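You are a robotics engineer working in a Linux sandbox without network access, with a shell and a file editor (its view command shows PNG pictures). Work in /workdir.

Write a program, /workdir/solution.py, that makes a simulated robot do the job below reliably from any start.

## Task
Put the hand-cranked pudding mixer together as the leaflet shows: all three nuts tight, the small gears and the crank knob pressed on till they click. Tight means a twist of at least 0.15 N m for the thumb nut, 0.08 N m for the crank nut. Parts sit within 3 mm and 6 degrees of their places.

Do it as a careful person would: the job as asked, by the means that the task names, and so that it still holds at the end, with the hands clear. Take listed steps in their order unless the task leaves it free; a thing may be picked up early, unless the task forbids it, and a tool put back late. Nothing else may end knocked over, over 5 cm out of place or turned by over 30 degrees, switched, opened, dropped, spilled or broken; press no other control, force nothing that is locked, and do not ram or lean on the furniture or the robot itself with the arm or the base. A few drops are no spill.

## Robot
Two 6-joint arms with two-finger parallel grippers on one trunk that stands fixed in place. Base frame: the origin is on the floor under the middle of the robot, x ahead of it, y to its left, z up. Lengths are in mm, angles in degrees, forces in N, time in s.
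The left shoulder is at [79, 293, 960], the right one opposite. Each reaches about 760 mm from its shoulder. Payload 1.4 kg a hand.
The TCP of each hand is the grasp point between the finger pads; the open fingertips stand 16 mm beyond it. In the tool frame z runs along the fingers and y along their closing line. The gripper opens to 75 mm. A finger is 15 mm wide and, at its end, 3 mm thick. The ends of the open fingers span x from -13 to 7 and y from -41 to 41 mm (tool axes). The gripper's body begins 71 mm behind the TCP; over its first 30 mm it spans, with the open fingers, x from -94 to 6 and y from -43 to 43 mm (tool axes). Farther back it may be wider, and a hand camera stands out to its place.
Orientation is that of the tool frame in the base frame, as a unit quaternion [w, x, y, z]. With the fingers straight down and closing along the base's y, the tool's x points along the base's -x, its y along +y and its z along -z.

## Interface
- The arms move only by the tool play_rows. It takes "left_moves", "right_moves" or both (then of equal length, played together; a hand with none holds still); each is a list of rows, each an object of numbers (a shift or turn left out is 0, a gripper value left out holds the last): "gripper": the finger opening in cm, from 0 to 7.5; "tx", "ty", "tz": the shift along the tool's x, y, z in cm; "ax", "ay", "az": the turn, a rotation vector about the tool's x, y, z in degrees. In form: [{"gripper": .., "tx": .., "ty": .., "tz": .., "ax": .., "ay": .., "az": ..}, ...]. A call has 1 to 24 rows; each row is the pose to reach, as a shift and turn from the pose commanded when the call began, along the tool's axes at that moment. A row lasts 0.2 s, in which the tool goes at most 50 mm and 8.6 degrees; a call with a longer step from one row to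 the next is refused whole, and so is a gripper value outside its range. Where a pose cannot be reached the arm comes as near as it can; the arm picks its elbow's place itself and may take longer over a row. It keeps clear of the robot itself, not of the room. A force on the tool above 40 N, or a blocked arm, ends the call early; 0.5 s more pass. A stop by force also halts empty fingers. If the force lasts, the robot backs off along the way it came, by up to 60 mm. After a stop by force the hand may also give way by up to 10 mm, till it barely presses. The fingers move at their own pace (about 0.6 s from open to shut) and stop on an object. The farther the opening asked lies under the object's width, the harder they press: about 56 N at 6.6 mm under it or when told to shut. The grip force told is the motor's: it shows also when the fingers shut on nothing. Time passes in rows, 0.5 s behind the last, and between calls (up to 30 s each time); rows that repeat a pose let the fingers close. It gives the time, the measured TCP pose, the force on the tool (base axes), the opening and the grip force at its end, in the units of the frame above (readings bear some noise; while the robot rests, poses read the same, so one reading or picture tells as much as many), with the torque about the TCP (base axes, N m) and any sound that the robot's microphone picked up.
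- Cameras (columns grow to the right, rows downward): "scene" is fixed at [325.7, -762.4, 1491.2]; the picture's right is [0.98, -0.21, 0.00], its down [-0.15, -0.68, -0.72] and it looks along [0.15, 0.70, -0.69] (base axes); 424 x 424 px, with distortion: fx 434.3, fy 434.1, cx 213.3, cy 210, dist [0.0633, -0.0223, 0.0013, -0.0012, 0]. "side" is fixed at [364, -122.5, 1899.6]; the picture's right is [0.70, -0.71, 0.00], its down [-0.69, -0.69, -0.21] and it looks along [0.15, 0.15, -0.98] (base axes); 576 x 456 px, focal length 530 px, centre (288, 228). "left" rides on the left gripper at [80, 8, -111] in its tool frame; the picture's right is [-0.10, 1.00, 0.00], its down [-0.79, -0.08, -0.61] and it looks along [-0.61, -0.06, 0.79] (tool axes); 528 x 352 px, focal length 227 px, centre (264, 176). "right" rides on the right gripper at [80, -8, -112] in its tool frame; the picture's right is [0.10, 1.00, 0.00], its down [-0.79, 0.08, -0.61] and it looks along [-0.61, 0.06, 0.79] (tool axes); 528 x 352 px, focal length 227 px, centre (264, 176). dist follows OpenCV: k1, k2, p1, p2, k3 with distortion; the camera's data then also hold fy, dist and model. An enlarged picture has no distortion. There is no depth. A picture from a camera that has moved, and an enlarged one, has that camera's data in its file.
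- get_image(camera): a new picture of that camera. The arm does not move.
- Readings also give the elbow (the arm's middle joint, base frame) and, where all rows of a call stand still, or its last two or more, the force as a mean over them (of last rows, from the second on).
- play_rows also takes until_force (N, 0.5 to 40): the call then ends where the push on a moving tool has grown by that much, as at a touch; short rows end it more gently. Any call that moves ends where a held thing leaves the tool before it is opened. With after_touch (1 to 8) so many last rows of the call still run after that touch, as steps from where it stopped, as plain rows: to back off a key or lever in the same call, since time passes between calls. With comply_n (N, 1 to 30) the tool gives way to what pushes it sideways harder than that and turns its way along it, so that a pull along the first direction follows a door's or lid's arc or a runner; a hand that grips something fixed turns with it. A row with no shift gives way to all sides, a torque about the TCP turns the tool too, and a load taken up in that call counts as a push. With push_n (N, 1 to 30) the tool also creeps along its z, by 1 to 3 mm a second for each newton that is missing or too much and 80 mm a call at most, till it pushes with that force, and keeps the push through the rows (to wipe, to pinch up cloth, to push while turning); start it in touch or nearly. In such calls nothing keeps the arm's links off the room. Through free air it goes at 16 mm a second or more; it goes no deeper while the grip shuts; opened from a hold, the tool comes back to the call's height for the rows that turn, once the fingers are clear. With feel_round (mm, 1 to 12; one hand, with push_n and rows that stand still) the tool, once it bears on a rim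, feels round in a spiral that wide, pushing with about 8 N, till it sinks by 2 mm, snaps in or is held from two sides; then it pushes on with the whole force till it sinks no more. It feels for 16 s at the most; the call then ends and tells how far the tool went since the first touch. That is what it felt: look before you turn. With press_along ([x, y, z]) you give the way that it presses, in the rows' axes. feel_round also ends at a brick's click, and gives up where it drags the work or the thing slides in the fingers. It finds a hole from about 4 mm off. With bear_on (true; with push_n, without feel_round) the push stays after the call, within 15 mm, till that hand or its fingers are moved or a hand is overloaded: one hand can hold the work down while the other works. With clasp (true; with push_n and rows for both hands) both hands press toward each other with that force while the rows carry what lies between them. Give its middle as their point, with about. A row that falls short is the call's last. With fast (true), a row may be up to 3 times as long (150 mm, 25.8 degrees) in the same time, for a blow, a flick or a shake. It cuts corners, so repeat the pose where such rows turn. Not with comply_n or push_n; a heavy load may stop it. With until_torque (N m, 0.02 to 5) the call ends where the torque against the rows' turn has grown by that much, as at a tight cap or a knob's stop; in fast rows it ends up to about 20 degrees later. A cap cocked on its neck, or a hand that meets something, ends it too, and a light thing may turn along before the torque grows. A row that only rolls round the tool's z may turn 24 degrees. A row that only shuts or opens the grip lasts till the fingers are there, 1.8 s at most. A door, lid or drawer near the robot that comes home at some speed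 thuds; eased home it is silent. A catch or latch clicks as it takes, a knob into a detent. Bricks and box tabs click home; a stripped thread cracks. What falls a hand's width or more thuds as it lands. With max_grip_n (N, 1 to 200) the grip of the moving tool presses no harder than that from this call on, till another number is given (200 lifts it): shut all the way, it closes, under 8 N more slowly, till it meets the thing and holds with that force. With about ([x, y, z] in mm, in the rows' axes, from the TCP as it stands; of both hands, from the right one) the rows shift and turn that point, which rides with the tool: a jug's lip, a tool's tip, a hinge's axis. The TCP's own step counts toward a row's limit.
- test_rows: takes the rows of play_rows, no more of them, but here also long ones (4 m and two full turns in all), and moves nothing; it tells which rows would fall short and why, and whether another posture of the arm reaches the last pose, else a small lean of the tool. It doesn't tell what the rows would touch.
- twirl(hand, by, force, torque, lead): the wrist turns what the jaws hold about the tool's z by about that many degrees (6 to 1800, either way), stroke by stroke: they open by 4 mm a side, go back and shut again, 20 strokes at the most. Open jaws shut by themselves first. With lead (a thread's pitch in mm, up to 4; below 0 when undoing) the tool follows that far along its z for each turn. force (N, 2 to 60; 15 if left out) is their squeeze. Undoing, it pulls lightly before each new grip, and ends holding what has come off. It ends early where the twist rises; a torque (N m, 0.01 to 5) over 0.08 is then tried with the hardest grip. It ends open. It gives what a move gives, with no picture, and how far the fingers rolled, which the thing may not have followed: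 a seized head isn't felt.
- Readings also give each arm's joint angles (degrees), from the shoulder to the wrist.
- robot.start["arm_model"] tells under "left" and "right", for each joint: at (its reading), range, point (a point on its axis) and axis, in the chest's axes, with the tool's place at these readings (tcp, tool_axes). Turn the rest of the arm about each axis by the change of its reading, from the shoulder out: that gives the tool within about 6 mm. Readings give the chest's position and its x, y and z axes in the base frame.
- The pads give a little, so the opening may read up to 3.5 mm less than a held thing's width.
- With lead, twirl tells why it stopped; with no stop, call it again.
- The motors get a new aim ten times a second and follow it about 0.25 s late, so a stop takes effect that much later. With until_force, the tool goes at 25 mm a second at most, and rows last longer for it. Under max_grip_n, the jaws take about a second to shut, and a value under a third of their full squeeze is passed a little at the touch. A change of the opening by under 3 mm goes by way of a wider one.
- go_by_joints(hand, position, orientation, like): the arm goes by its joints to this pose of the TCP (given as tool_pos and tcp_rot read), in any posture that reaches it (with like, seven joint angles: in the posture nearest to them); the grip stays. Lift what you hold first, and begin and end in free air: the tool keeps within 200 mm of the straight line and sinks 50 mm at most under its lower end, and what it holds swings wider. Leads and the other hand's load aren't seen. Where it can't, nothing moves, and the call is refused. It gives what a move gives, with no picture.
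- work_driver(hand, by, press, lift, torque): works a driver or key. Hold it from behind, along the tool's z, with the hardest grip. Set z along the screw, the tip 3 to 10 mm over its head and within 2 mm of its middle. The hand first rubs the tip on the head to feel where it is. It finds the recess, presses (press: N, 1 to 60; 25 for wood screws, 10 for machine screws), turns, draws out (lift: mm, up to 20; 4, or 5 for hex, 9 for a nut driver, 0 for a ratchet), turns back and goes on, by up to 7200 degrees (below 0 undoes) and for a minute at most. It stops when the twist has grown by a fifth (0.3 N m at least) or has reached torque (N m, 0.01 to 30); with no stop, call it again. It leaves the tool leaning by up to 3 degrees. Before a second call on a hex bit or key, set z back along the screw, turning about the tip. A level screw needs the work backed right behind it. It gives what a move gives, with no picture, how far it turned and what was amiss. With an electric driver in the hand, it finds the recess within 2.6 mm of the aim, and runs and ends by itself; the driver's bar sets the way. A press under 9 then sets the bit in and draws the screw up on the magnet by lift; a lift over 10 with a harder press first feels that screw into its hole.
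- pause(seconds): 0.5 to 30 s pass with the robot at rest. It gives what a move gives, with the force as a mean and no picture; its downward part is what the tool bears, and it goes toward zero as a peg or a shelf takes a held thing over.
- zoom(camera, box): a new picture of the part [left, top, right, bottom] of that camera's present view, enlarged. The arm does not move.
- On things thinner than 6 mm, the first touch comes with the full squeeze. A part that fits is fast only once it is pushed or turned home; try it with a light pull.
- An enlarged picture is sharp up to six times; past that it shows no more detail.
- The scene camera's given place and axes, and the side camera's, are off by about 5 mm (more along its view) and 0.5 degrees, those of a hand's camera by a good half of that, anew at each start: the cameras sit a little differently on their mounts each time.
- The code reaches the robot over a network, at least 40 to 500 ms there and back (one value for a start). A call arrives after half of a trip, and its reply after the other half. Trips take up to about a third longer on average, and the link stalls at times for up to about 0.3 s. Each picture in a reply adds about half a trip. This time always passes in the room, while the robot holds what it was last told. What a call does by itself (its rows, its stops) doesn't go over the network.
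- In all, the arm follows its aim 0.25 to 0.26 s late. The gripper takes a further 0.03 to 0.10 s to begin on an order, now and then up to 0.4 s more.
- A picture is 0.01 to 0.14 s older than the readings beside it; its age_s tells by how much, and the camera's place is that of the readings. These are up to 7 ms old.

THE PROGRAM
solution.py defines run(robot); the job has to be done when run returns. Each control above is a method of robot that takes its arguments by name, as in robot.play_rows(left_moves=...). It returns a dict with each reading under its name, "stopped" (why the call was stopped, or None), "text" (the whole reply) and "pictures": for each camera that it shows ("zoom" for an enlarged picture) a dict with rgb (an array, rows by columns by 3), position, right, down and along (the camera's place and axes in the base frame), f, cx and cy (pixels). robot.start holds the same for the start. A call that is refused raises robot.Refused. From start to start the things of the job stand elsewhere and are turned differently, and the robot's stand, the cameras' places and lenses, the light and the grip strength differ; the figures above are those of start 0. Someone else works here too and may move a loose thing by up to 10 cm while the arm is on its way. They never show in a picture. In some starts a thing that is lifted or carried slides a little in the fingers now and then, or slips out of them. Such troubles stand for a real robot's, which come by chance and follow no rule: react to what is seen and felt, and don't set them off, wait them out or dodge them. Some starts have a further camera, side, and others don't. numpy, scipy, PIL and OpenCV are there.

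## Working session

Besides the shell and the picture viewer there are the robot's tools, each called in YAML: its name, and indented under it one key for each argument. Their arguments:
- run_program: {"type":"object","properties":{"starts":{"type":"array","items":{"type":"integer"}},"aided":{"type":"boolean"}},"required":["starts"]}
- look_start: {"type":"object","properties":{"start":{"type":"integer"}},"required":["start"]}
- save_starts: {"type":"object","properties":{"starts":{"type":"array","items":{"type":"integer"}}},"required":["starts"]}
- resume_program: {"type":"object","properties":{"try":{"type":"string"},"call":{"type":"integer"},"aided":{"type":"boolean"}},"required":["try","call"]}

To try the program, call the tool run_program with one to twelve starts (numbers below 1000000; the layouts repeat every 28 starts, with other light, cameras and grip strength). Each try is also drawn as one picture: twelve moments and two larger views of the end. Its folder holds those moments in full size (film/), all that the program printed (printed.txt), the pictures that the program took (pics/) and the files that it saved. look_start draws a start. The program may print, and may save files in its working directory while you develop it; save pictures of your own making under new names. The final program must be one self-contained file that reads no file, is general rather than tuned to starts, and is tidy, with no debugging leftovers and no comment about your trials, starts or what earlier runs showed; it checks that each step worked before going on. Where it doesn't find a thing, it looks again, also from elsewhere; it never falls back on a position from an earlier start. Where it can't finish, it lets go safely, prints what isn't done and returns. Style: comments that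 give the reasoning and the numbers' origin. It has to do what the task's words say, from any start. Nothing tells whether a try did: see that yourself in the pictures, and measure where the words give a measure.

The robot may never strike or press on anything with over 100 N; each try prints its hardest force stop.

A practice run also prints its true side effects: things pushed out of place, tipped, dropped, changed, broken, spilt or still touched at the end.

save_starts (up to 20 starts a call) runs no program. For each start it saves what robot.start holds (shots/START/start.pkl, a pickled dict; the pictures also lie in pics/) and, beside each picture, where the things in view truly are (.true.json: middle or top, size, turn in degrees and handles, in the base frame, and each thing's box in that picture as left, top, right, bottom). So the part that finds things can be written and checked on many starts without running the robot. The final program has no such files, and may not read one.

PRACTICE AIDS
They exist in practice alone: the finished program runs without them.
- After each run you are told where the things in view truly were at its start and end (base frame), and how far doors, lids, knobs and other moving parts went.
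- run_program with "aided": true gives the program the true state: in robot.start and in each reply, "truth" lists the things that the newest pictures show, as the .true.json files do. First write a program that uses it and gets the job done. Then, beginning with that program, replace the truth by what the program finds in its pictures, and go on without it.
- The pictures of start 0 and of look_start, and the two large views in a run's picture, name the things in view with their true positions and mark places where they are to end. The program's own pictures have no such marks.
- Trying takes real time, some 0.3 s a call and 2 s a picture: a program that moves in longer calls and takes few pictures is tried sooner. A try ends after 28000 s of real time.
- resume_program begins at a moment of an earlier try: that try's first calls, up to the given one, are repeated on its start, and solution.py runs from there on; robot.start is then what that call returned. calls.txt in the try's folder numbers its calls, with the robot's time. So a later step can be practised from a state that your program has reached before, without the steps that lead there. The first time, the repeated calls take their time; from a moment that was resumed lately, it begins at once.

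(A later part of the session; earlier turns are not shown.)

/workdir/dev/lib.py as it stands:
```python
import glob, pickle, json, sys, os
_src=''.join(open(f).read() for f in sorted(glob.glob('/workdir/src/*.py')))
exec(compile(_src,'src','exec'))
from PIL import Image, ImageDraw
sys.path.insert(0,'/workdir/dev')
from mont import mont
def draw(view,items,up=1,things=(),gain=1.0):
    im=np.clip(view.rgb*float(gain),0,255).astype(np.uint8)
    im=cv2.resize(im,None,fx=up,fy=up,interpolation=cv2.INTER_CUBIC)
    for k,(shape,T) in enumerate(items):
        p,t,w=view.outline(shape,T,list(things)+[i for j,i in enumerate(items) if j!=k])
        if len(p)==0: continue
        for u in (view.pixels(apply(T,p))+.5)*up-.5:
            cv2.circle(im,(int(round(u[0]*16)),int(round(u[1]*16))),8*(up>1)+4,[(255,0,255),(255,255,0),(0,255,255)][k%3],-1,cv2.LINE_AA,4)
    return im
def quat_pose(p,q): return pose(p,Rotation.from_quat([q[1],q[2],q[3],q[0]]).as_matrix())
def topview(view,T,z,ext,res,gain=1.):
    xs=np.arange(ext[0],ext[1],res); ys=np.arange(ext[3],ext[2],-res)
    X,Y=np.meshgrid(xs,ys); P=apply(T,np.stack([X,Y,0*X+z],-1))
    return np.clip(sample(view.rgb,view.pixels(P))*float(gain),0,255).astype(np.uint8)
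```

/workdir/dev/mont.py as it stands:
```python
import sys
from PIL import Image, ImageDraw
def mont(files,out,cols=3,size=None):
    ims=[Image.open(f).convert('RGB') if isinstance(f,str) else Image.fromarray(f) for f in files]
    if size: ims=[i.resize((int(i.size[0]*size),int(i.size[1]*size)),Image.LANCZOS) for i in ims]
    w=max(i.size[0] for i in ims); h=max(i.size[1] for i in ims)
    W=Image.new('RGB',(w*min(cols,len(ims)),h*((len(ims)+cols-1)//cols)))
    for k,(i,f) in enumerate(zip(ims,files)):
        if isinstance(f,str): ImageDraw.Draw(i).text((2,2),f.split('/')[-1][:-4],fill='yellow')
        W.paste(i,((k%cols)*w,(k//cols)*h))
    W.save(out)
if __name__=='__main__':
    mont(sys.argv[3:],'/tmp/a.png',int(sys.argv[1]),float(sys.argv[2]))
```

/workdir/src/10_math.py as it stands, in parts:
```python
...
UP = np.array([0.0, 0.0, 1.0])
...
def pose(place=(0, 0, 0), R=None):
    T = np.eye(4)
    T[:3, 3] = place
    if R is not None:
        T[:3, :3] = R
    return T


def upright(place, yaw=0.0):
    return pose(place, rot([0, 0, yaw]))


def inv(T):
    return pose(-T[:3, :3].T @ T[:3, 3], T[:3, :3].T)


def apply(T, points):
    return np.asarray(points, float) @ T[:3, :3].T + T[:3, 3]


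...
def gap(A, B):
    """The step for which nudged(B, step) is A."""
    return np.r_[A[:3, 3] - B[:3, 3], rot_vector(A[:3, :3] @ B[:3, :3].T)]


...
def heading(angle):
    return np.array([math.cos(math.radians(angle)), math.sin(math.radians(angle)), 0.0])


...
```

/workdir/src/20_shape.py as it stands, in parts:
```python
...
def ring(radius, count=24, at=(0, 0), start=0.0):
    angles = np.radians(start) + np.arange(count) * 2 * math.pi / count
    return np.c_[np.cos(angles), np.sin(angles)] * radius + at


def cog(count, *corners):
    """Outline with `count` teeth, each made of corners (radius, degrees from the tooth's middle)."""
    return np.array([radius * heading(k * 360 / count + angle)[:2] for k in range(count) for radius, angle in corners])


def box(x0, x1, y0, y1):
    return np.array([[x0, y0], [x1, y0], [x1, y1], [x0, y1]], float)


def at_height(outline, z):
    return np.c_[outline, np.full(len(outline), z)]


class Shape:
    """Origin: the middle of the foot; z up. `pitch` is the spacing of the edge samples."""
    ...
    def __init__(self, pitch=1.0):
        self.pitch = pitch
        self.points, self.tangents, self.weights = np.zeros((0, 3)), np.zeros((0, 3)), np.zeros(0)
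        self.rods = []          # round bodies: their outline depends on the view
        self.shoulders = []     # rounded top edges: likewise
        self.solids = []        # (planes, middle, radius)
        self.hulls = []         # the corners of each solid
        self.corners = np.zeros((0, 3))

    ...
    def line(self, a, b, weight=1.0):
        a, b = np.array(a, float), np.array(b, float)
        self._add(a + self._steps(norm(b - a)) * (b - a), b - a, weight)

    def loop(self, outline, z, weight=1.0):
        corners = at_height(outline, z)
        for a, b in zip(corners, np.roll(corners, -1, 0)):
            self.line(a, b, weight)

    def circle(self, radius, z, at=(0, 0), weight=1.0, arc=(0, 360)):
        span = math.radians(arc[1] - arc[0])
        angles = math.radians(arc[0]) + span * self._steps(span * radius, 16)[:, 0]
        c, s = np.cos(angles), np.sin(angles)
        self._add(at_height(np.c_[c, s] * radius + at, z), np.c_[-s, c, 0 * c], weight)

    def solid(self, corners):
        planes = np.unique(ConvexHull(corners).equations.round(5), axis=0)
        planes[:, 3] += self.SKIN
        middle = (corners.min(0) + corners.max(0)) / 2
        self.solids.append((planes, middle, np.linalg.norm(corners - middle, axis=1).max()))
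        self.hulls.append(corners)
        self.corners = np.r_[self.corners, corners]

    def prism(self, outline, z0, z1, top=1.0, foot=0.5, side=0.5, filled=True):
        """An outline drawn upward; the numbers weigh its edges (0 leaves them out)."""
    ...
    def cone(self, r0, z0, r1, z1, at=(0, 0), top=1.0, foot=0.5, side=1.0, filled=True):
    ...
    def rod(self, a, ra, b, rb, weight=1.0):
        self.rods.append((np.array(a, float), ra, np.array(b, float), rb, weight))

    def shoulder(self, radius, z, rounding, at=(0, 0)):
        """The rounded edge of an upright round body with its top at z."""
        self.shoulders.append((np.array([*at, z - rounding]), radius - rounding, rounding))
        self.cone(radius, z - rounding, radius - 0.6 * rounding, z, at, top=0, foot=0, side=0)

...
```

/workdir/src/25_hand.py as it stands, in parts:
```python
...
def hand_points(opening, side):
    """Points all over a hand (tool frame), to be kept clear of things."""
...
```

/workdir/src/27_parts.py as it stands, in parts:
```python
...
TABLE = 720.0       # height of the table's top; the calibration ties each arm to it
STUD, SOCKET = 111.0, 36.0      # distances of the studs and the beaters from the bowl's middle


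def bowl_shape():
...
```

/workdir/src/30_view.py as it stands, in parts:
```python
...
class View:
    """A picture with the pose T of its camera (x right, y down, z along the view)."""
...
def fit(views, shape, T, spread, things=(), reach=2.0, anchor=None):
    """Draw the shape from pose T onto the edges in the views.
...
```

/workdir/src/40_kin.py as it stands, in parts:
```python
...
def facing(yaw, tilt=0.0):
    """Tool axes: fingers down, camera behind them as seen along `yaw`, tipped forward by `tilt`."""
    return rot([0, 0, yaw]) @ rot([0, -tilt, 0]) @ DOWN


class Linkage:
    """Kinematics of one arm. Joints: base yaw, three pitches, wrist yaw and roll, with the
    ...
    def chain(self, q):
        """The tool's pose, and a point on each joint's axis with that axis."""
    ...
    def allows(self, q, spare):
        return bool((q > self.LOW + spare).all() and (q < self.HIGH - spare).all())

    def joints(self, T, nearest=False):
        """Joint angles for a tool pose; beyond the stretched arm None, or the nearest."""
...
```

```bash
cd /workdir; cut -c1-700 runs/011_start0/debug.txt; python3 -c "
import pickle,collections,re
o=pickle.load(open('runs/011_start0/out.pkl','rb'))
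print(o[0][3])
c=collections.Counter(re.sub(r'[-\d.]+','N',x[3]['text'])[:260] for x in o)
for k,v in c.most_common(8): print(v,k)
"
```

```text
28.791569709777832
28.96021294593811
time: 51.8
left_tool_pos: [211.1, 490.5, 988.7]
left_tcp_rot: [-0.003, -0.423, 0.906, 0.006]
left_contact_force: [0.9, -0.7, -0.3]
left_moment: [0.02, -0.04, 0.01]
left_grip_width: 75.0
left_grip_force: 0.0
left_joint angles: [-51.0, 3.2, 0.0, 99.3, 77.5, 90.7, -1.0]
left_elbow: [82.0, 327.0, 1223.9]
right_tool_pos: [498.8, -300.3, 916.3]
right_tcp_rot: [-0.01, -0.002, 1.0, -0.001]
right_contact_force: [6.7, 0.0, 0.5]
right_moment: [0.01, 0.06, 0.01]
right_grip_width: 75.0
right_grip_force: 0.1
right_joint angles: [0.0, 56.5, 0.0, 35.8, 88.8, 90.1, -0.2]
right_elbow: [300.1, -300.0, 1105.8]
right hand out of reach, approached as far as the arm can: row 2 (row 2: joint 4 at its end (1 is at the shoulder); short by 18.0 mm and 0.0 degrees)
right joints allow a turn about the tool's z of: [120.0, -120.0]
chest position: [0.3, 0.1, 960.1]
chest axes: [[1.0, 0.0, 0.0], [0.0, 1.0, 0.0], [0.0, 0.0, 1.0]] None [-111.25   -0.3    -0.6    -0.11    0.76    0.23]
time: 52.7
left_tool_pos: [211.1, 490.5, 988.7]
left_tcp_rot: [-0.003, -0.423, 0.906, 0.006]
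left_contact_force: [1.3, 1.2, 0.1]
left_moment: [0.03, -0.05, 0.01]
left_grip_width: 75.0
left_grip_force: 0.0
left_joint angles: [-51.0, 3.2, 0.0, 99.3, 77.5, 90.7, -1.0]
left_elbow: [82.0, 327.0, 1223.9]
right_tool_pos: [492.4, -300.4, 914.7]
right_tcp_rot: [-0.003, -0.002, 1.0, -0.001]
right_contact_force: [6.1, 0.0, 0.6]
right_moment: [-0.01, 0.04, 0.05]
right_grip_width: 75.0
right_grip_force: 0.0
right_joint angles: [0.0, 52.0, 0.0, 44.5, 83.9, 90.1, -0.2]
right_elbow: [287.9, -299.8, 1123.0]
right joints allow a turn about the tool's z of: [120.0, -120.0]
chest position: [0.3, 0.1, 960.1]
chest axes: [[1.0, 0.0, 0.0], [0.0, 1.0, 0.0], [0.0, 0.0, 1.0]] [-107.65   -0.4    -2.2    -0.11   -0.04    0.23]
time: 54.3
left_tool_pos: [211.1, 490.5, 988.7]
left_tcp_rot: [-0.003, -0.423, 0.906, 0.006]
left_contact_force: [0.6, 1.0, -0.2]
left_moment: [0.0, -0.02, 0.0]
left_grip_width: 75.0
left_grip_force: 0.1
left_joint angles: [-51.0, 3.2, 0.0, 99.3, 77.5, 90.7, -1.0]
left_elbow: [82.0, 327.0, 1223.9]
right_tool_pos: [351.0, -300.4, 916.8]
right_tcp_rot: [-0.003, 0.0, 1.0, -0.001]
right_contact_force: [2.4, 0.4, 0.7]
right_moment: [0.0, 0.01, -0.01]
right_grip_width: 75.0
right_grip_force: 0.1
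right_joint angles: [0.0, 15.6, 0.0, 101.3, 63.5, 90.1, 0.0]
right_elbow: [151.1, -300.1, 1214.0]
right joints allow a turn about the tool's z of: [120.0, -120.0]
chest position: [0.3, 0.1, 960.1]
chest axes: [[1.0, 0.0, 0.0], [0.0, 1.0, 0.0], [0.0, 0.0, 1.0]] [-109.05   -0.4    -0.1    -0.11   -0.04    0.  ]
{'stopped': None, 'text': 'every row is in reach', 'every row is in reach': '', 'truth': [{'name': 'mixer bowl', 'centre': [646.0, 94.0, 776.0], 'size': [252.0, 191.0, 112.0], 'yaw': -92.0, 'tilt': 0, 'foot_top_z': [720.0, 832.0]}, {'name': 'wire beater', 'centre': [671.0, -197.0, 776.0], 'size': [45.0, 45.0, 104.0], 'yaw': -117.0, 'tilt': 0, 'foot_top_z': [724.0, 828.0]}, {'name': 'wire beater', 'centre': [458.0, -96.0, 776.0], 'size': [45.0, 45.0, 104.0], 'yaw': 52.0, 'tilt': 0, 'foot_top_z': [724.0, 828.0]}, {'name': 'gear bridge', 'centre': [445.0, 408.0, 751.0], 'size': [252.0, 56.0, 54.0], 'yaw': -85.0, 'tilt': 0, 'foot_top_z': [724.0, 778.0]}, {'name': 'large gear', 'centre': [659.0, -105.0, 741.0], 'size': [47.0, 46.0, 34.0], 'yaw': 22.0, 'tilt': 0, 'foot_top_z': [724.0, 758.0]}, {'name': 'gear cover', 'centre': [532.0, -217.0, 735.0], 'size': [146.0, 59.0, 23.0], 'yaw': 47.0, 'tilt': 0, 'foot_top_z': [724.0, 747.0]}, {'name': 'crank arm', 'centre': [508.0, -391.0, 731.0], 'size': [73.0, 29.0, 23.0], 'yaw': 119.0, 'tilt': 0, 'foot_top_z': [720.0, 743.0]}, {'name': 'splash lid', 'centre': [539.0, 448.0, 738.0], 'size': [186.0, 68.0, 28.0], 'yaw': -85.0, 'tilt': 0, 'foot_top_z': [724.0, 752.0]}, {'name': 'splash lid', 'centre': [637.0, 457.0, 738.0], 'size': [186.0, 68.0, 28.0], 'yaw': -85.0, 'tilt': 0, 'foot_top_z': [724.0, 752.0]}, {'name': 'small gear', 'centre': [419.0, 126.0, 728.0], 'size': [23.0, 23.0, 17.0], 'yaw': 82.0, 'tilt': 0, 'foot_top_z': [720.0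, 737.0]}, {'name': 'small gear', 'centre': [491.0, 91.0, 728.0], 'size': [23.0, 23.0, 17.0], 'yaw': 157.0, 'tilt': 0, 'foot_top_z': [720.0, 737.0]}, {'name': 'thumb nut', 'centre': [404.0, -22.0, 727.0], 'size': [28.0, 28.0, 15.0], 'yaw': 54.0, 'tilt': 0, 'foot_top_z': [720.0, 735.0]}, {'name': 'thumb nut', 'centre': [740.0, -190.0, 727.0], 'size': [28.0, 28.0, 15.0], 'yaw': 170.0, 'tilt': 0, 'foot_top_z': [720.0, 735.0]}, {'name': 'crank nut', 'centre': [462.0, 227.0, 726.0], 'size': [24.0, 24.0, 13.0], 'yaw': -29.0, 'tilt': 0, 'foot_top_z': [720.0, 733.0]}, {'name': 'crank knob', 'centre': [513.0, 164.0, 738.0], 'size': [24.0, 24.0, 36.0], 'yaw': -24.0, 'tilt': 0, 'foot_top_z': [720.0, 756.0]}, {'name': 'grey lid tray', 'centre': [550.0, 417.0, 726.0], 'size': [275.0, 300.0, 12.0], 'yaw': -85.0, 'tilt': 0, 'foot_top_z': [720.0, 732.0]}]}
454 every row is in reach
19 left hand would fall short: row N (row N: the arm would meet the robot's body; short by N mm and N degrees; no clear posture reaches the last pose from here; it does with the tool turned by [N, N, N] degrees about the base axes)
15 right hand would fall short: row N (row N: the arm would meet the robot's body; short by N mm and N degrees; no clear posture reaches the last pose from here; it does with the tool turned by [N, N, N] degrees about the base axes)
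7 right hand would fall short: row N (row N: the arm would meet the robot's body; short by N mm and N degrees; no clear posture reaches the last pose from here)
7 right hand would fall short: row N, N (row N: the arm would meet the robot's body; short by N mm and N degrees; no clear posture reaches the last pose from here; it does with the tool turned by [N, N, N] degrees about the base axes)
5 left hand would fall short: row N, N (row N: the arm would meet the robot's body; short by N mm and N degrees; no clear posture reaches the last pose from here; it does with the tool turned by [N, N, N] degrees about the base axes)
3 left hand would fall short: row N, N, N (row N: the arm would meet the robot's body; short by N mm and N degrees; no clear posture reaches the last pose from here)
2 left hand would fall short: row N (row N: the arm would meet the robot's body; short by N mm and N degrees; no clear posture reaches the last pose from here)
```

```bash
cd /workdir; cat > /tmp/a.py <<'E'
import sys; sys.path.insert(0,'/workdir/dev')
from lib import *
import re
np.set_printoptions(suppress=True,linewidth=200,precision=0)
o=pickle.load(open('runs/011_start0/out.pkl','rb'))
K={'left':Linkage([79,293,960]),'right':Linkage([79,-293,960])}
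rows=[]
for name,q0,q,r in o:
    t=r['text']; bad=[int(x) for x in re.findall(r'\d+',t.split('(')[0].split('row')[-1])] if 'short' in t else []
    if bad and 'body' not in t: print(t); 
    qs=np.linspace(q0,q,9)[1:]
    side=1 if name=='left' else -1
    for k,x in enumerate(qs):
        if bad and k+1>min(bad): break
        T,pts,_=K[name].chain(x); P=apply(T,hand_points(75,side))*[1,side,1]
        rows.append((k+1 in bad,P,pts*[1,side,1],x,T,t))
B=np.array([r[0] for r in rows]); print(B.sum(),len(B))
best=[]
for X in range(100,230,10):
  for Z in range(800,1100,20):
    f=np.array([((r[1][:,0]<X)&(r[1][:,2]<Z)).any() for r in rows]); best.append(((f!=B).sum(),(B&~f).sum(),X,Z))
print(sorted(best)[:5])
for r in rows:
    P=r[1]; d=np.hypot(P[:,0]-79,P[:,1]-293); i=d.argmin(); j=P[:,0].argmin()
    if r[0] and np.random.rand()<.6: print('BAD',r[3],'near',round(d[i]),P[i],'minx',P[j],'wrist',r[2][3],re.findall(r'short by ([\d.]+)',r[5])[:1])
E
python3 /tmp/a.py
```

```text
66 4125
[(np.int64(55), np.int64(19), 170, 860), (np.int64(55), np.int64(24), 180, 840), (np.int64(57), np.int64(11), 180, 860), (np.int64(57), np.int64(31), 160, 860), (np.int64(60), np.int64(28), 160, 880)]
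BAD [-56.  10. 138.   5.  84.  11.] near 171 [190. 163. 872.] minx [177.  38. 870.] wrist [ 217.   88. 1044.] ['4.0']
BAD [-51.  28. 127.  35. 122. -85.] near 208 [226. 145. 816.] minx [150.  44. 817.] wrist [269.  57. 996.] ['34.0']
BAD [ -2.  13. 165.  -2. 120. -80.] near 97 [175. 304. 792.] minx [175. 304. 792.] wrist [229. 289. 975.] ['10.0']
BAD [-25.  21. 149.  10.  90. -69.] near 142 [195. 211. 805.] minx [154. 113. 859.] wrist [274. 202. 975.] ['28.0']
BAD [-33. -12. 141.  51.  90.  17.] near 64 [143. 298. 994.] minx [143. 298. 994.] wrist [ 242.  188. 1110.] ['5.0']
BAD [ 23.  15. 161.   4.  90. -99.] near 103 [165. 350. 805.] minx [155. 365. 805.] wrist [233. 357. 975.] ['20.0']
BAD [-29.  17. 147.   4.  97. -29.] near 124 [154. 195. 843.] minx [154. 195. 843.] wrist [274. 183. 993.] ['30.0']
BAD [-23. -47. 144.  43.  85.   5.] near 40 [117. 282. 986.] minx [117. 282. 986.] wrist [ 149.  264. 1171.] ['11.0']
BAD [ 20.  20. 149.   0.  80.  42.] near 158 [172. 421. 828.] minx [172. 421. 828.] wrist [281. 367. 980.] ['9.0']
BAD [-64.  21. 106.  54.  90. -49.] near 252 [ 95.  41. 994.] minx [ 89.  18. 994.] wrist [ 233.  -17. 1110.] ['11.0']
BAD [ 67.  29. 133.  18.  90. -25.] near 146 [174. 404. 859.] minx [124. 598. 805.] wrist [188. 553. 975.] ['21.0']
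BAD [-44.  -9. 162.  -0. 102. -22.] near 78 [114. 223. 855.] minx [106. 201. 855.] wrist [ 183.  193. 1032.] ['21.0']
BAD [ 31.  17. 154. -14.  75.  28.] near 135 [158. 403. 806.] minx [158. 403. 806.] wrist [245. 394. 980.] ['26.0']
BAD [-68.  23. 120.  35. 105. -79.] near 258 [163.  49. 866.] minx [ 64. -12. 893.] wrist [ 197.   -3. 1046.] ['19.0']
BAD [ 23.  18. 148.  13.  90. -21.] near 82 [161. 290. 869.] minx [161. 290. 869.] wrist [280. 377. 989.] ['14.0']
BAD [-65.  25. 140. -38.  69.  15.] near 255 [179.  59. 925.] minx [149. -94. 916.] wrist [186.  65. 977.] ['44.0']
BAD [ 84.  15. 146.  30.  36. 103.] near 150 [134. 432. 835.] minx [ 47. 483. 925.] wrist [ 101.  517. 1004.] ['10.0']
BAD [ -4. -46. 143.  51.  86.   4.] near 16 [ 95. 294. 994.] minx [ 93. 306. 995.] wrist [ 160.  299. 1171.] ['21.0']
BAD [-29.  17. 157. -20.  96. -11.] near 108 [163. 361. 804.] minx [156. 384. 804.] wrist [240. 381. 976.] ['25.0']
BAD [ 20.  17. 150.  12.  90.  52.] near 135 [205. 245. 816.] minx [141. 159. 869.] wrist [276. 220. 988.] ['20.0']
BAD [-17. -14. 143.  52.  90.   4.] near 35 [111. 305. 994.] minx [109. 311. 994.] wrist [ 255.  345. 1110.] ['26.0']
BAD [ 34. -24. 162.  25.  69.  46.] near 84 [102. 212. 874.] minx [ 81. 206. 884.] wrist [ 178.  225. 1059.] ['11.0']
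BAD [ 37.  -4. 152.  30. 105. -85.] near 123 [182. 227. 868.] minx [137. 154. 891.] wrist [ 225.  183. 1046.] ['24.0']
BAD [66. 40. 94. 28. 54. 54.] near 368 [168. -65. 843.] minx [166. -88. 841.] wrist [ 242.  -80. 1038.] ['24.0']
BAD [  7.  -4. 154.  30.  90.  56.] near 97 [174. 274. 870.] minx [142. 173. 924.] wrist [ 253.  272. 1040.] ['9.0']
BAD [-47.  20. 151.   9.  90.  40.] near 114 [193. 298. 859.] minx [156. 398. 805.] wrist [220. 445. 975.] ['31.0']
BAD [ 51.  12. 159. -35. 127. -32.] near 171 [196. 168. 925.] minx [142.  22. 916.] wrist [188. 157. 985.] ['43.0']
BAD [ 72.  49.  81.  57.  77. -60.] near 346 [221. -23. 854.] minx [ 146. -145.  967.] wrist [ 215. -130. 1023.] ['33.0']
BAD [ 12.  -7. 158.  34.  51.  86.] near 86 [165. 299. 866.] minx [165. 299. 866.] wrist [ 235.  259. 1039.] ['15.0']
BAD [-62.  27. 146.  11. 104.  73.] near 153 [188. 401. 802.] minx [118. 512. 902.] wrist [188. 496. 958.] ['15.0']
BAD [ 22. -14. 161.  27. 104. -64.] near 83 [154. 257. 866.] minx [154. 257. 866.] wrist [ 209.  239. 1046.] ['30.0']
BAD [ 39.  17. 136.  42.  88.  -7.] near 91 [158. 249. 946.] minx [158. 249. 946.] wrist [ 282.  127. 1021.] ['14.0']
BAD [-56.   6. 145.  30. 103.  69.] near 147 [195. 383. 876.] minx [138. 505. 982.] wrist [ 202.  475. 1037.] ['11.0']
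```

```bash
cd /workdir; cat >> /tmp/a.py <<'E'
print('----')
best=[]
Ps=[r[1][::3] for r in rows]
lo={Z:np.array([P[P[:,2]<Z,0].min(initial=999) for P in Ps]) for Z in (840,860,880,900,930,960,2000)}
dd=np.array([np.hypot(P[:,0]-79,P[:,1]-293).min() for P in Ps])
mid=np.array([P[P[:,1]<150,0].min(initial=999) for P in Ps])
for Z in lo:
  for X in range(150,230,5):
    for D in range(60,180,10):
      for M in range(60,200,10):
        f=(lo[Z]<X)|(dd<D)|(mid<M); best.append((int((B&~f).sum()*30+(f&~B).sum()),int((B&~f).sum()),Z,X,D,M))
print(sorted(best)[:6])
_,_,Z,X,D,M=sorted(best)[0]
f=(lo[Z]<X)|(dd<D)|(mid<M)
for r,ff in zip(rows,f):
    if r[0] and not ff: print(r[3],r[4][:3,3],r[1][:,0].min(),r[5][:120])
E
python3 /tmp/a.py | sed -n '/----/,$p'
```

```text
----
[(114, 0, 860, 205, 70, 60), (115, 0, 860, 205, 70, 70), (116, 0, 860, 205, 70, 80), (118, 0, 860, 205, 70, 90), (119, 0, 860, 205, 70, 100), (122, 0, 860, 205, 70, 110)]
```

```bash
cd /workdir; cat > /tmp/a.py <<'E'
import sys; sys.path.insert(0,'/workdir/dev')
from lib import *
K=Linkage([79,-293,960])
print('yaw ranges (deg rel. radial) by r, for z and tilt')
for z in (740,835,870,900):
  for tilt in (0,10,20,30,45):
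    s=''
    for r in (200,260,320,380,420,460,500,540,580,620):
        ok=[y for y in range(-170,171,5) if (q:=K.joints(pose([79+r,-293,z],facing(y,tilt)))) is not None and K.allows(q,3)]
        pos=[y for y in ok if y>=0]
        s+=f' {r}:'+(f'{min(pos)}-{max(pos)}' if pos else '-').ljust(8)
    print(z,str(tilt).rjust(2),s)
E
python3 /tmp/a.py
```

```text
yaw ranges (deg rel. radial) by r, for z and tilt
740  0  200:0-125    260:0-120    320:0-120    380:0-120    420:0-120    460:0-115    500:40-115   540:100-115  580:-        620:-       
740 10  200:0-115    260:0-115    320:0-115    380:0-115    420:0-115    460:0-115    500:0-115    540:-        580:-        620:-       
740 20  200:0-105    260:0-110    320:0-110    380:0-110    420:0-110    460:0-110    500:0-110    540:0-80     580:-        620:-       
740 30  200:0-95     260:0-100    320:0-100    380:0-105    420:0-105    460:0-105    500:0-105    540:0-80     580:0-55     620:-       
740 45  200:45-80    260:0-85     320:0-90     380:0-95     420:0-95     460:0-95     500:0-95     540:0-80     580:0-65     620:0-50    
835  0  200:0-125    260:0-120    320:0-120    380:0-120    420:0-120    460:0-115    500:65-115   540:-        580:-        620:-       
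835 10  200:0-115    260:0-115    320:0-115    380:0-115    420:0-115    460:0-115    500:0-115    540:-        580:-        620:-       
835 20  200:0-105    260:0-110    320:0-110    380:0-110    420:0-110    460:0-110    500:0-105    540:0-60     580:-        620:-       
835 30  200:0-95     260:0-100    320:0-100    380:0-105    420:0-105    460:0-105    500:0-95     540:0-70     580:0-45     620:-       
835 45  200:25-80    260:0-85     320:0-90     380:0-95     420:0-95     460:0-95     500:0-85     540:0-75     580:0-60     620:0-45    
870  0  200:0-125    260:0-120    320:0-120    380:0-120    420:0-120    460:0-115    500:85-115   540:-        580:-        620:-       
870 10  200:0-115    260:0-115    320:0-115    380:0-115    420:0-115    460:0-115    500:0-110    540:-        580:-        620:-       
870 20  200:0-105    260:0-110    320:0-110    380:0-110    420:0-110    460:0-110    500:0-90     540:0-45     580:-        620:-       
870 30  200:0-95     260:0-100    320:0-100    380:0-105    420:0-105    460:0-100    500:0-85     540:0-65     580:0-35     620:-       
870 45  200:0-80     260:0-85     320:0-90     380:0-95     420:0-95     460:0-90     500:0-85     540:0-75     580:0-60     620:0-40    
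900  0  200:0-125    260:0-120    320:0-120    380:0-120    420:0-120    460:50-115   500:105-115  540:-        580:-        620:-       
900 10  200:0-115    260:0-115    320:0-115    380:0-115    420:0-115    460:0-115    500:-        540:-        580:-        620:-       
900 20  200:0-105    260:0-110    320:0-110    380:0-110    420:0-110    460:0-100    500:0-80     540:0-20     580:-        620:-       
900 30  200:0-95     260:0-100    320:0-100    380:0-105    420:0-105    460:0-95     500:0-80     540:0-60     580:0-20     620:-       
900 45  200:0-80     260:0-85     320:0-90     380:0-95     420:0-90     460:0-85     500:0-80     540:0-70     580:0-55     620:0-35    
```

```bash
cd /workdir; cat >> src/27_parts.py <<'E'
def small_gear_shape():
    shape = Shape(0.7)
    teeth = cog(12, (10.9, -12), (13.45, -4), (13.45, 4), (10.9, 12))
    shape.prism(teeth, 0, 12, foot=0.3, side=0, filled=False)
    shape.cone(10.9, 0, 10.9, 12, top=0, foot=0, side=0)
    for tooth in teeth.reshape(12, 4, 2):
        shape.prism(tooth, 0, 12, top=0, foot=0, side=0)
        for corner in tooth[1:3]:
            shape.line([*corner, 0], [*corner, 12], 0.2)
    shape.cone(7.8, 12, 7.8, 16.2, top=0.3)
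    shape.shoulder(7.8, 17, 0.8)
    return shape


def large_gear_shape():
    shape = Shape(0.9)
    teeth = cog(24, (23, 1.5), (25.5, 5.5), (25.5, 9.5), (23, 13.5))
    shape.prism(teeth, 0, 12, foot=0.3, side=0, filled=False)
    shape.cone(23.7, 0, 23.7, 12, top=0, foot=0, side=0)
    shape.rod([0, 0, 0], 25.4, [0, 0, 12], 25.4)
    shape.cone(10, 12, 10, 24.5, top=0.5, foot=1)
    shape.prism(ring(9.3, 6, start=30), 24.5, 32.7, side=1)
    shape.loop(ring(7.85, 6, start=30), 34)
    shape.circle(4.2, 34, weight=2)
    return shape


def nut_shape(radius, height, bore):
    shape = Shape(0.7)
    shape.cone(radius, 3, radius, height, foot=0.7)
    shape.circle(bore, height, weight=2)
    shape.cone(0.7 * radius, 0, 0.7 * radius, 3, top=0, foot=0, side=0)
    return shape


def knob_shape():
    shape = Shape(0.7)
    shape.cone(9, 0, 9, 15, top=0, foot=1)
    shape.cone(9, 15, 12, 22, top=0.5)
    shape.cone(12, 22, 12, 31.2, top=0, foot=0)
    shape.shoulder(12, 36, 4.8)
    return shape


def beater_shape():
    shape = Shape(1.2)
    shape.cone(4, 0, 4, 88, top=0)
    shape.cone(3, 90, 3, 101.3, top=0, foot=0)
    shape.cone(3, 101.3, 1.5, 104, foot=0)
    for k in range(4):
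        bends = [out * heading(45 + 90 * k) + z * UP
                 for out, z in ((4, 23.4), (25.1, 27.9), (28.2, 47.6), (16.2, 65.9), (4, 70.9))]
        for a, b in zip(bends, bends[1:]):
            shape.rod(a, 1.35, b, 1.35, 0.6)
    shape.bulk(np.r_[at_height(ring(29), 26), at_height(ring(29), 50)])
    shape.bulk(np.r_[at_height(ring(22), 50), at_height(ring(22), 70)])
    return shape


def bridge_shape():
    shape = Shape(1.5)
    shape.prism(box(-126, 126, -28, 28), 0, 8)
    shape.pitch = 0.8
    for way in (-1, 1):
        shape.circle(4.3, 8, (way * STUD, 0))
        shape.circle(4.2, 8, (way * SOCKET, 0))
        shape.cone(2.9, 8, 2.9, 20, (way * PIN, 0), top=0.5, foot=0.3, side=0.5)
    shape.cone(4, 8, 4, 42.5, top=0.3, foot=0.3, side=0.6)
    shape.cone(3, 42.5, 3, 53.5, top=0.6, foot=0)
    return shape


def cover_shape():
    shape = Shape(1.2)
    shape.prism(box(-55.6, 55.6, -29.5, 29.5), 0, 23)
    shape.circle(10.8, 23)
    for way in (-1, 1):
        shape.prism(box(way * 55.6, way * 73, -9, 9), 0, 4.6)
        shape.circle(3.75, 4.6, (way * PIN, 0))
    return shape


def crank_shape():
    shape = Shape(0.8)
    shape.cone(14.6, 0, 14.6, 8.5, top=0)
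    shape.circle(14.6, 8.5, arc=(32, 328))
    shape.loop(ring(9.65, 6, start=30), 8.5, 1.5)
    shape.prism(box(12.5, 59, -7.5, 7.5), 0, 7.8, top=0, foot=0, side=0)
    for z, weight in ((7.8, 1), (0, 0.5)):
        corners = at_height(box(12.5, 59, -7.5, 7.5), z)
        for a, b in zip(corners, corners[1:]):
            shape.line(a, b, weight)
    shape.cone(4, 7.8, 4, 21.5, (THROW, 0), top=0)
    shape.circle(3.1, 22.8, (THROW, 0))
    return shape


def lid_shape():
    """Its origin is the middle of its arc, which comes to lie over the middle of the bowl."""
    def segment(radius, y, count):
        angles = np.linspace(math.asin(y / radius), math.pi - math.asin(y / radius), count)
        return np.c_[np.cos(angles), np.sin(angles)] * radius

    shape = Shape(1.5)
    shape.prism(segment(98.2, 30.3, 33), 5.5, 8.1, side=0)
    shape.prism(segment(91, 33.4, 17), 0, 5.5, top=0, side=0)
    shape.pitch = 0.8
    shape.cone(7.8, 8.1, 7.8, 17.3, (0, 60), top=0, foot=1)
    shape.cone(9.8, 17.3, 9.8, 25, (0, 60), top=0, foot=1)
    shape.shoulder(9.8, 27.8, 2.8, (0, 60))
    return shape


def tray_shape(holders=()):
    def outline(inset):
        return np.concatenate([ring(13 - inset, 16, (x * 124.5, y * 137), 90 * k)[:5]
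                               for k, (x, y) in enumerate(((1, 1), (-1, 1), (-1, -1), (1, -1)))])

    shape = Shape(4)
    outer, inner = outline(0), outline(6)
    shape.prism(outer, 0, 11, foot=1, side=0, filled=False)
    shape.loop(inner, 11, 0.5)
    shape.prism(inner, 0, 4, top=0, foot=0, side=0)
    for k in range(len(outer)):
        shape.bulk(np.r_[at_height(outer[[k - 1, k]], 12), at_height(inner[[k - 1, k]], 12)])
    shape.pitch = 1
    for at in holders:
        shape.cone(9, 4, 9, 24, at)
        shape.circle(5.4, 24, at)
    return shape


class Kind:
    """A kind of thing, and how it is held.

    grip: the lowest point that the fingertips reach on the upright line through the grip;
    width: across the fingers there; turns: the hand's headings that fit, from the part's x;
    period: the turn after which it looks the same; spins: the turns after which it fits the same."""

    ANY = range(0, 360, 15)

    def __init__(self, name, shape, count=1, period=360, grip=None, width=0, turns=ANY, spins=ANY):
        self.name, self.shape, self.count, self.period = name, shape, count, period
        self.grip, self.width, self.turns, self.spins = grip, width, turns, spins
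        self.height = shape.corners[:, 2].max()


BOWL = Kind("bowl", bowl_shape(), period=180)
LID_TRAY = Kind("lid tray", tray_shape(), period=180)
GEAR_TRAY = Kind("gear tray", tray_shape([(-10, 92.5), (82.5, 92.5)]))
BEATER = Kind("beater", beater_shape(), 2, 90, (0, 0, 77), 8)
BRIDGE = Kind("bridge", bridge_shape(), 1, 180, (0, 0, 24), 8, spins=(0, 180))
THUMB_NUT = Kind("thumb nut", nut_shape(14.25, 15, 4.3), 2, 0, (0, 0, 3.5), 28)
SMALL_GEAR = Kind("small gear", small_gear_shape(), 2, 30, (0, 0, 3), 23)
LARGE_GEAR = Kind("large gear", large_gear_shape(), 1, 60, (0, 0, 15), 20, spins=range(0, 360, 60))
COVER = Kind("cover", cover_shape(), 1, 180, (0, 0, 8), 59, turns=(0, 180), spins=(0, 180))
CRANK = Kind("crank arm", crank_shape(), 1, 360, (0, 0, 2.5), 29, turns=(-20, -10, 0, 10, 20, 160, 170, 180, 190, 200),
             spins=(0, 180))
CRANK_NUT = Kind("crank nut", nut_shape(12.2, 13, 3.3), 1, 0, (0, 0, 3.5), 24)
KNOB = Kind("crank knob", knob_shape(), 1, 0, (0, 0, 19), 24)
LID = Kind("splash lid", lid_shape(), 2, 360, (0, 60, 13), 20, spins=(0,))
PARTS = (BEATER, BRIDGE, THUMB_NUT, SMALL_GEAR, LARGE_GEAR, COVER, CRANK, CRANK_NUT, KNOB, LID)


class Thing:
    def __init__(self, kind, T):
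        self.kind, self.shape, self.T = kind, kind.shape, T


E
python3 - <<'E'
import re
p='/workdir/src/27_parts.py'; s=open(p).read()
s=s.replace('''STUD, SOCKET = 111.0, 36.0      # distances of the studs and the beaters from the bowl's middle
''','''# How far from the mixer's middle the studs, the beaters, the cover's pins and the crank's pin are.
STUD, SOCKET, PIN, THROW = 111.0, 36.0, 65.0, 50.3
''')
open(p,'w').write(s)
p='/workdir/src/20_shape.py'; s=open(p).read()
s=s.replace('''        self.hulls = []         # the corners of each solid
''','''        self.hulls = []         # the corners of each convex piece that the hand must keep clear of
''')
s=s.replace('''        self.hulls.append(corners)
        self.corners = np.r_[self.corners, corners]
''','''        self.bulk(corners)

    def bulk(self, corners):
        """A convex piece that is in the hand's way, but hides nothing."""
        self.hulls.append(corners)
        self.corners = np.r_[self.corners, corners]
''')
s=s.rstrip('\n')+'''


class Group:
    """Several (shape, pose) members that are fitted as one."""

    pitch = 1.5

    def __init__(self, members):
        self.members = members

    def edges(self, eye):
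        parts = []
        for shape, T in self.members:
            points, tangents, weights = shape.edges(apply(inv(T), eye))
            parts.append((apply(T, points), tangents @ T[:3, :3].T, weights))
        return tuple(map(np.concatenate, zip(*parts)))

    def hides(self, eye, points, grow=0.0):
        return np.any([shape.hides(apply(inv(T), eye), apply(inv(T), points), grow) for shape, T in self.members], 0)


'''
open(p,'w').write(s)
E
python3 - <<'E'
import sys; sys.path.insert(0,'/workdir/dev')
from lib import *
o=pickle.load(open('/workdir/runs/010_start0/out.pkl','rb'))
import collections
N={'wire beater':BEATER,'gear bridge':BRIDGE,'large gear':LARGE_GEAR,'gear cover':COVER,'crank arm':CRANK,'splash lid':LID,'small gear':SMALL_GEAR,'thumb nut':THUMB_NUT,'crank nut':CRANK_NUT,'crank knob':KNOB,'grey lid tray':LID_TRAY,'grey gear tray':GEAR_TRAY}
R=collections.defaultdict(list)
for arm,pv,t in o['orbit']:
    k=N[t['name']]; v=View(pv); c={CRANK:[22,0,0],LID:[0,64,0]}.get(k,[0,0,0])
    T=upright([*(np.array(t['centre'])+o['off'])[:2],t['foot_top_z'][0]],t['yaw'])@pose(-np.array(c,float))
    f=fit([v],k.shape,T,[3,3,1.5,.3,.3,3],reach=3)
    R[k.name].append((round(f.score,2),round(float(gap(f.T,T)[5]))))
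for k,v in R.items(): print(k,v)
E
```

```text
thumb nut [(0.67, 0), (0.74, 0), (0.81, 0), (0.79, 0), (0.68, 0), (0.76, 0)]
beater [(0.72, 0), (0.75, 0), (0.76, 0), (0.75, 0), (0.77, 0), (0.78, 0)]
crank arm [(0.76, 1), (0.71, -1), (0.63, 0), (0.59, 1), (0.8, 0), (0.56, 1)]
cover [(0.84, 0), (0.83, 1), (0.84, 1), (0.77, 1), (0.88, 1), (0.85, 0)]
gear tray [(0.61, 0), (0.53, 0), (0.52, 0)]
large gear [(0.83, 0), (0.8, 0), (0.81, 0), (0.81, 0), (0.83, 0), (0.85, 0)]
small gear [(0.77, 0), (0.7, 0), (0.71, 0), (0.71, 0), (0.73, 0), (0.73, 0)]
bridge [(0.77, 0), (0.85, 0), (0.82, 0), (0.78, 0), (0.79, 0), (0.84, 1)]
crank nut [(0.82, 0), (0.87, 0), (0.85, 0), (0.85, 0), (0.77, 0), (0.81, 0)]
crank knob [(0.77, 0), (0.77, 0), (0.7, 1), (0.68, -2), (0.72, 0), (0.67, 0)]
splash lid [(0.93, 1), (0.82, 0), (0.89, 0), (0.9, 0), (0.8, 0), (0.88, 0)]
lid tray [(0.73, 0), (0.62, 1), (0.67, 0)]
```

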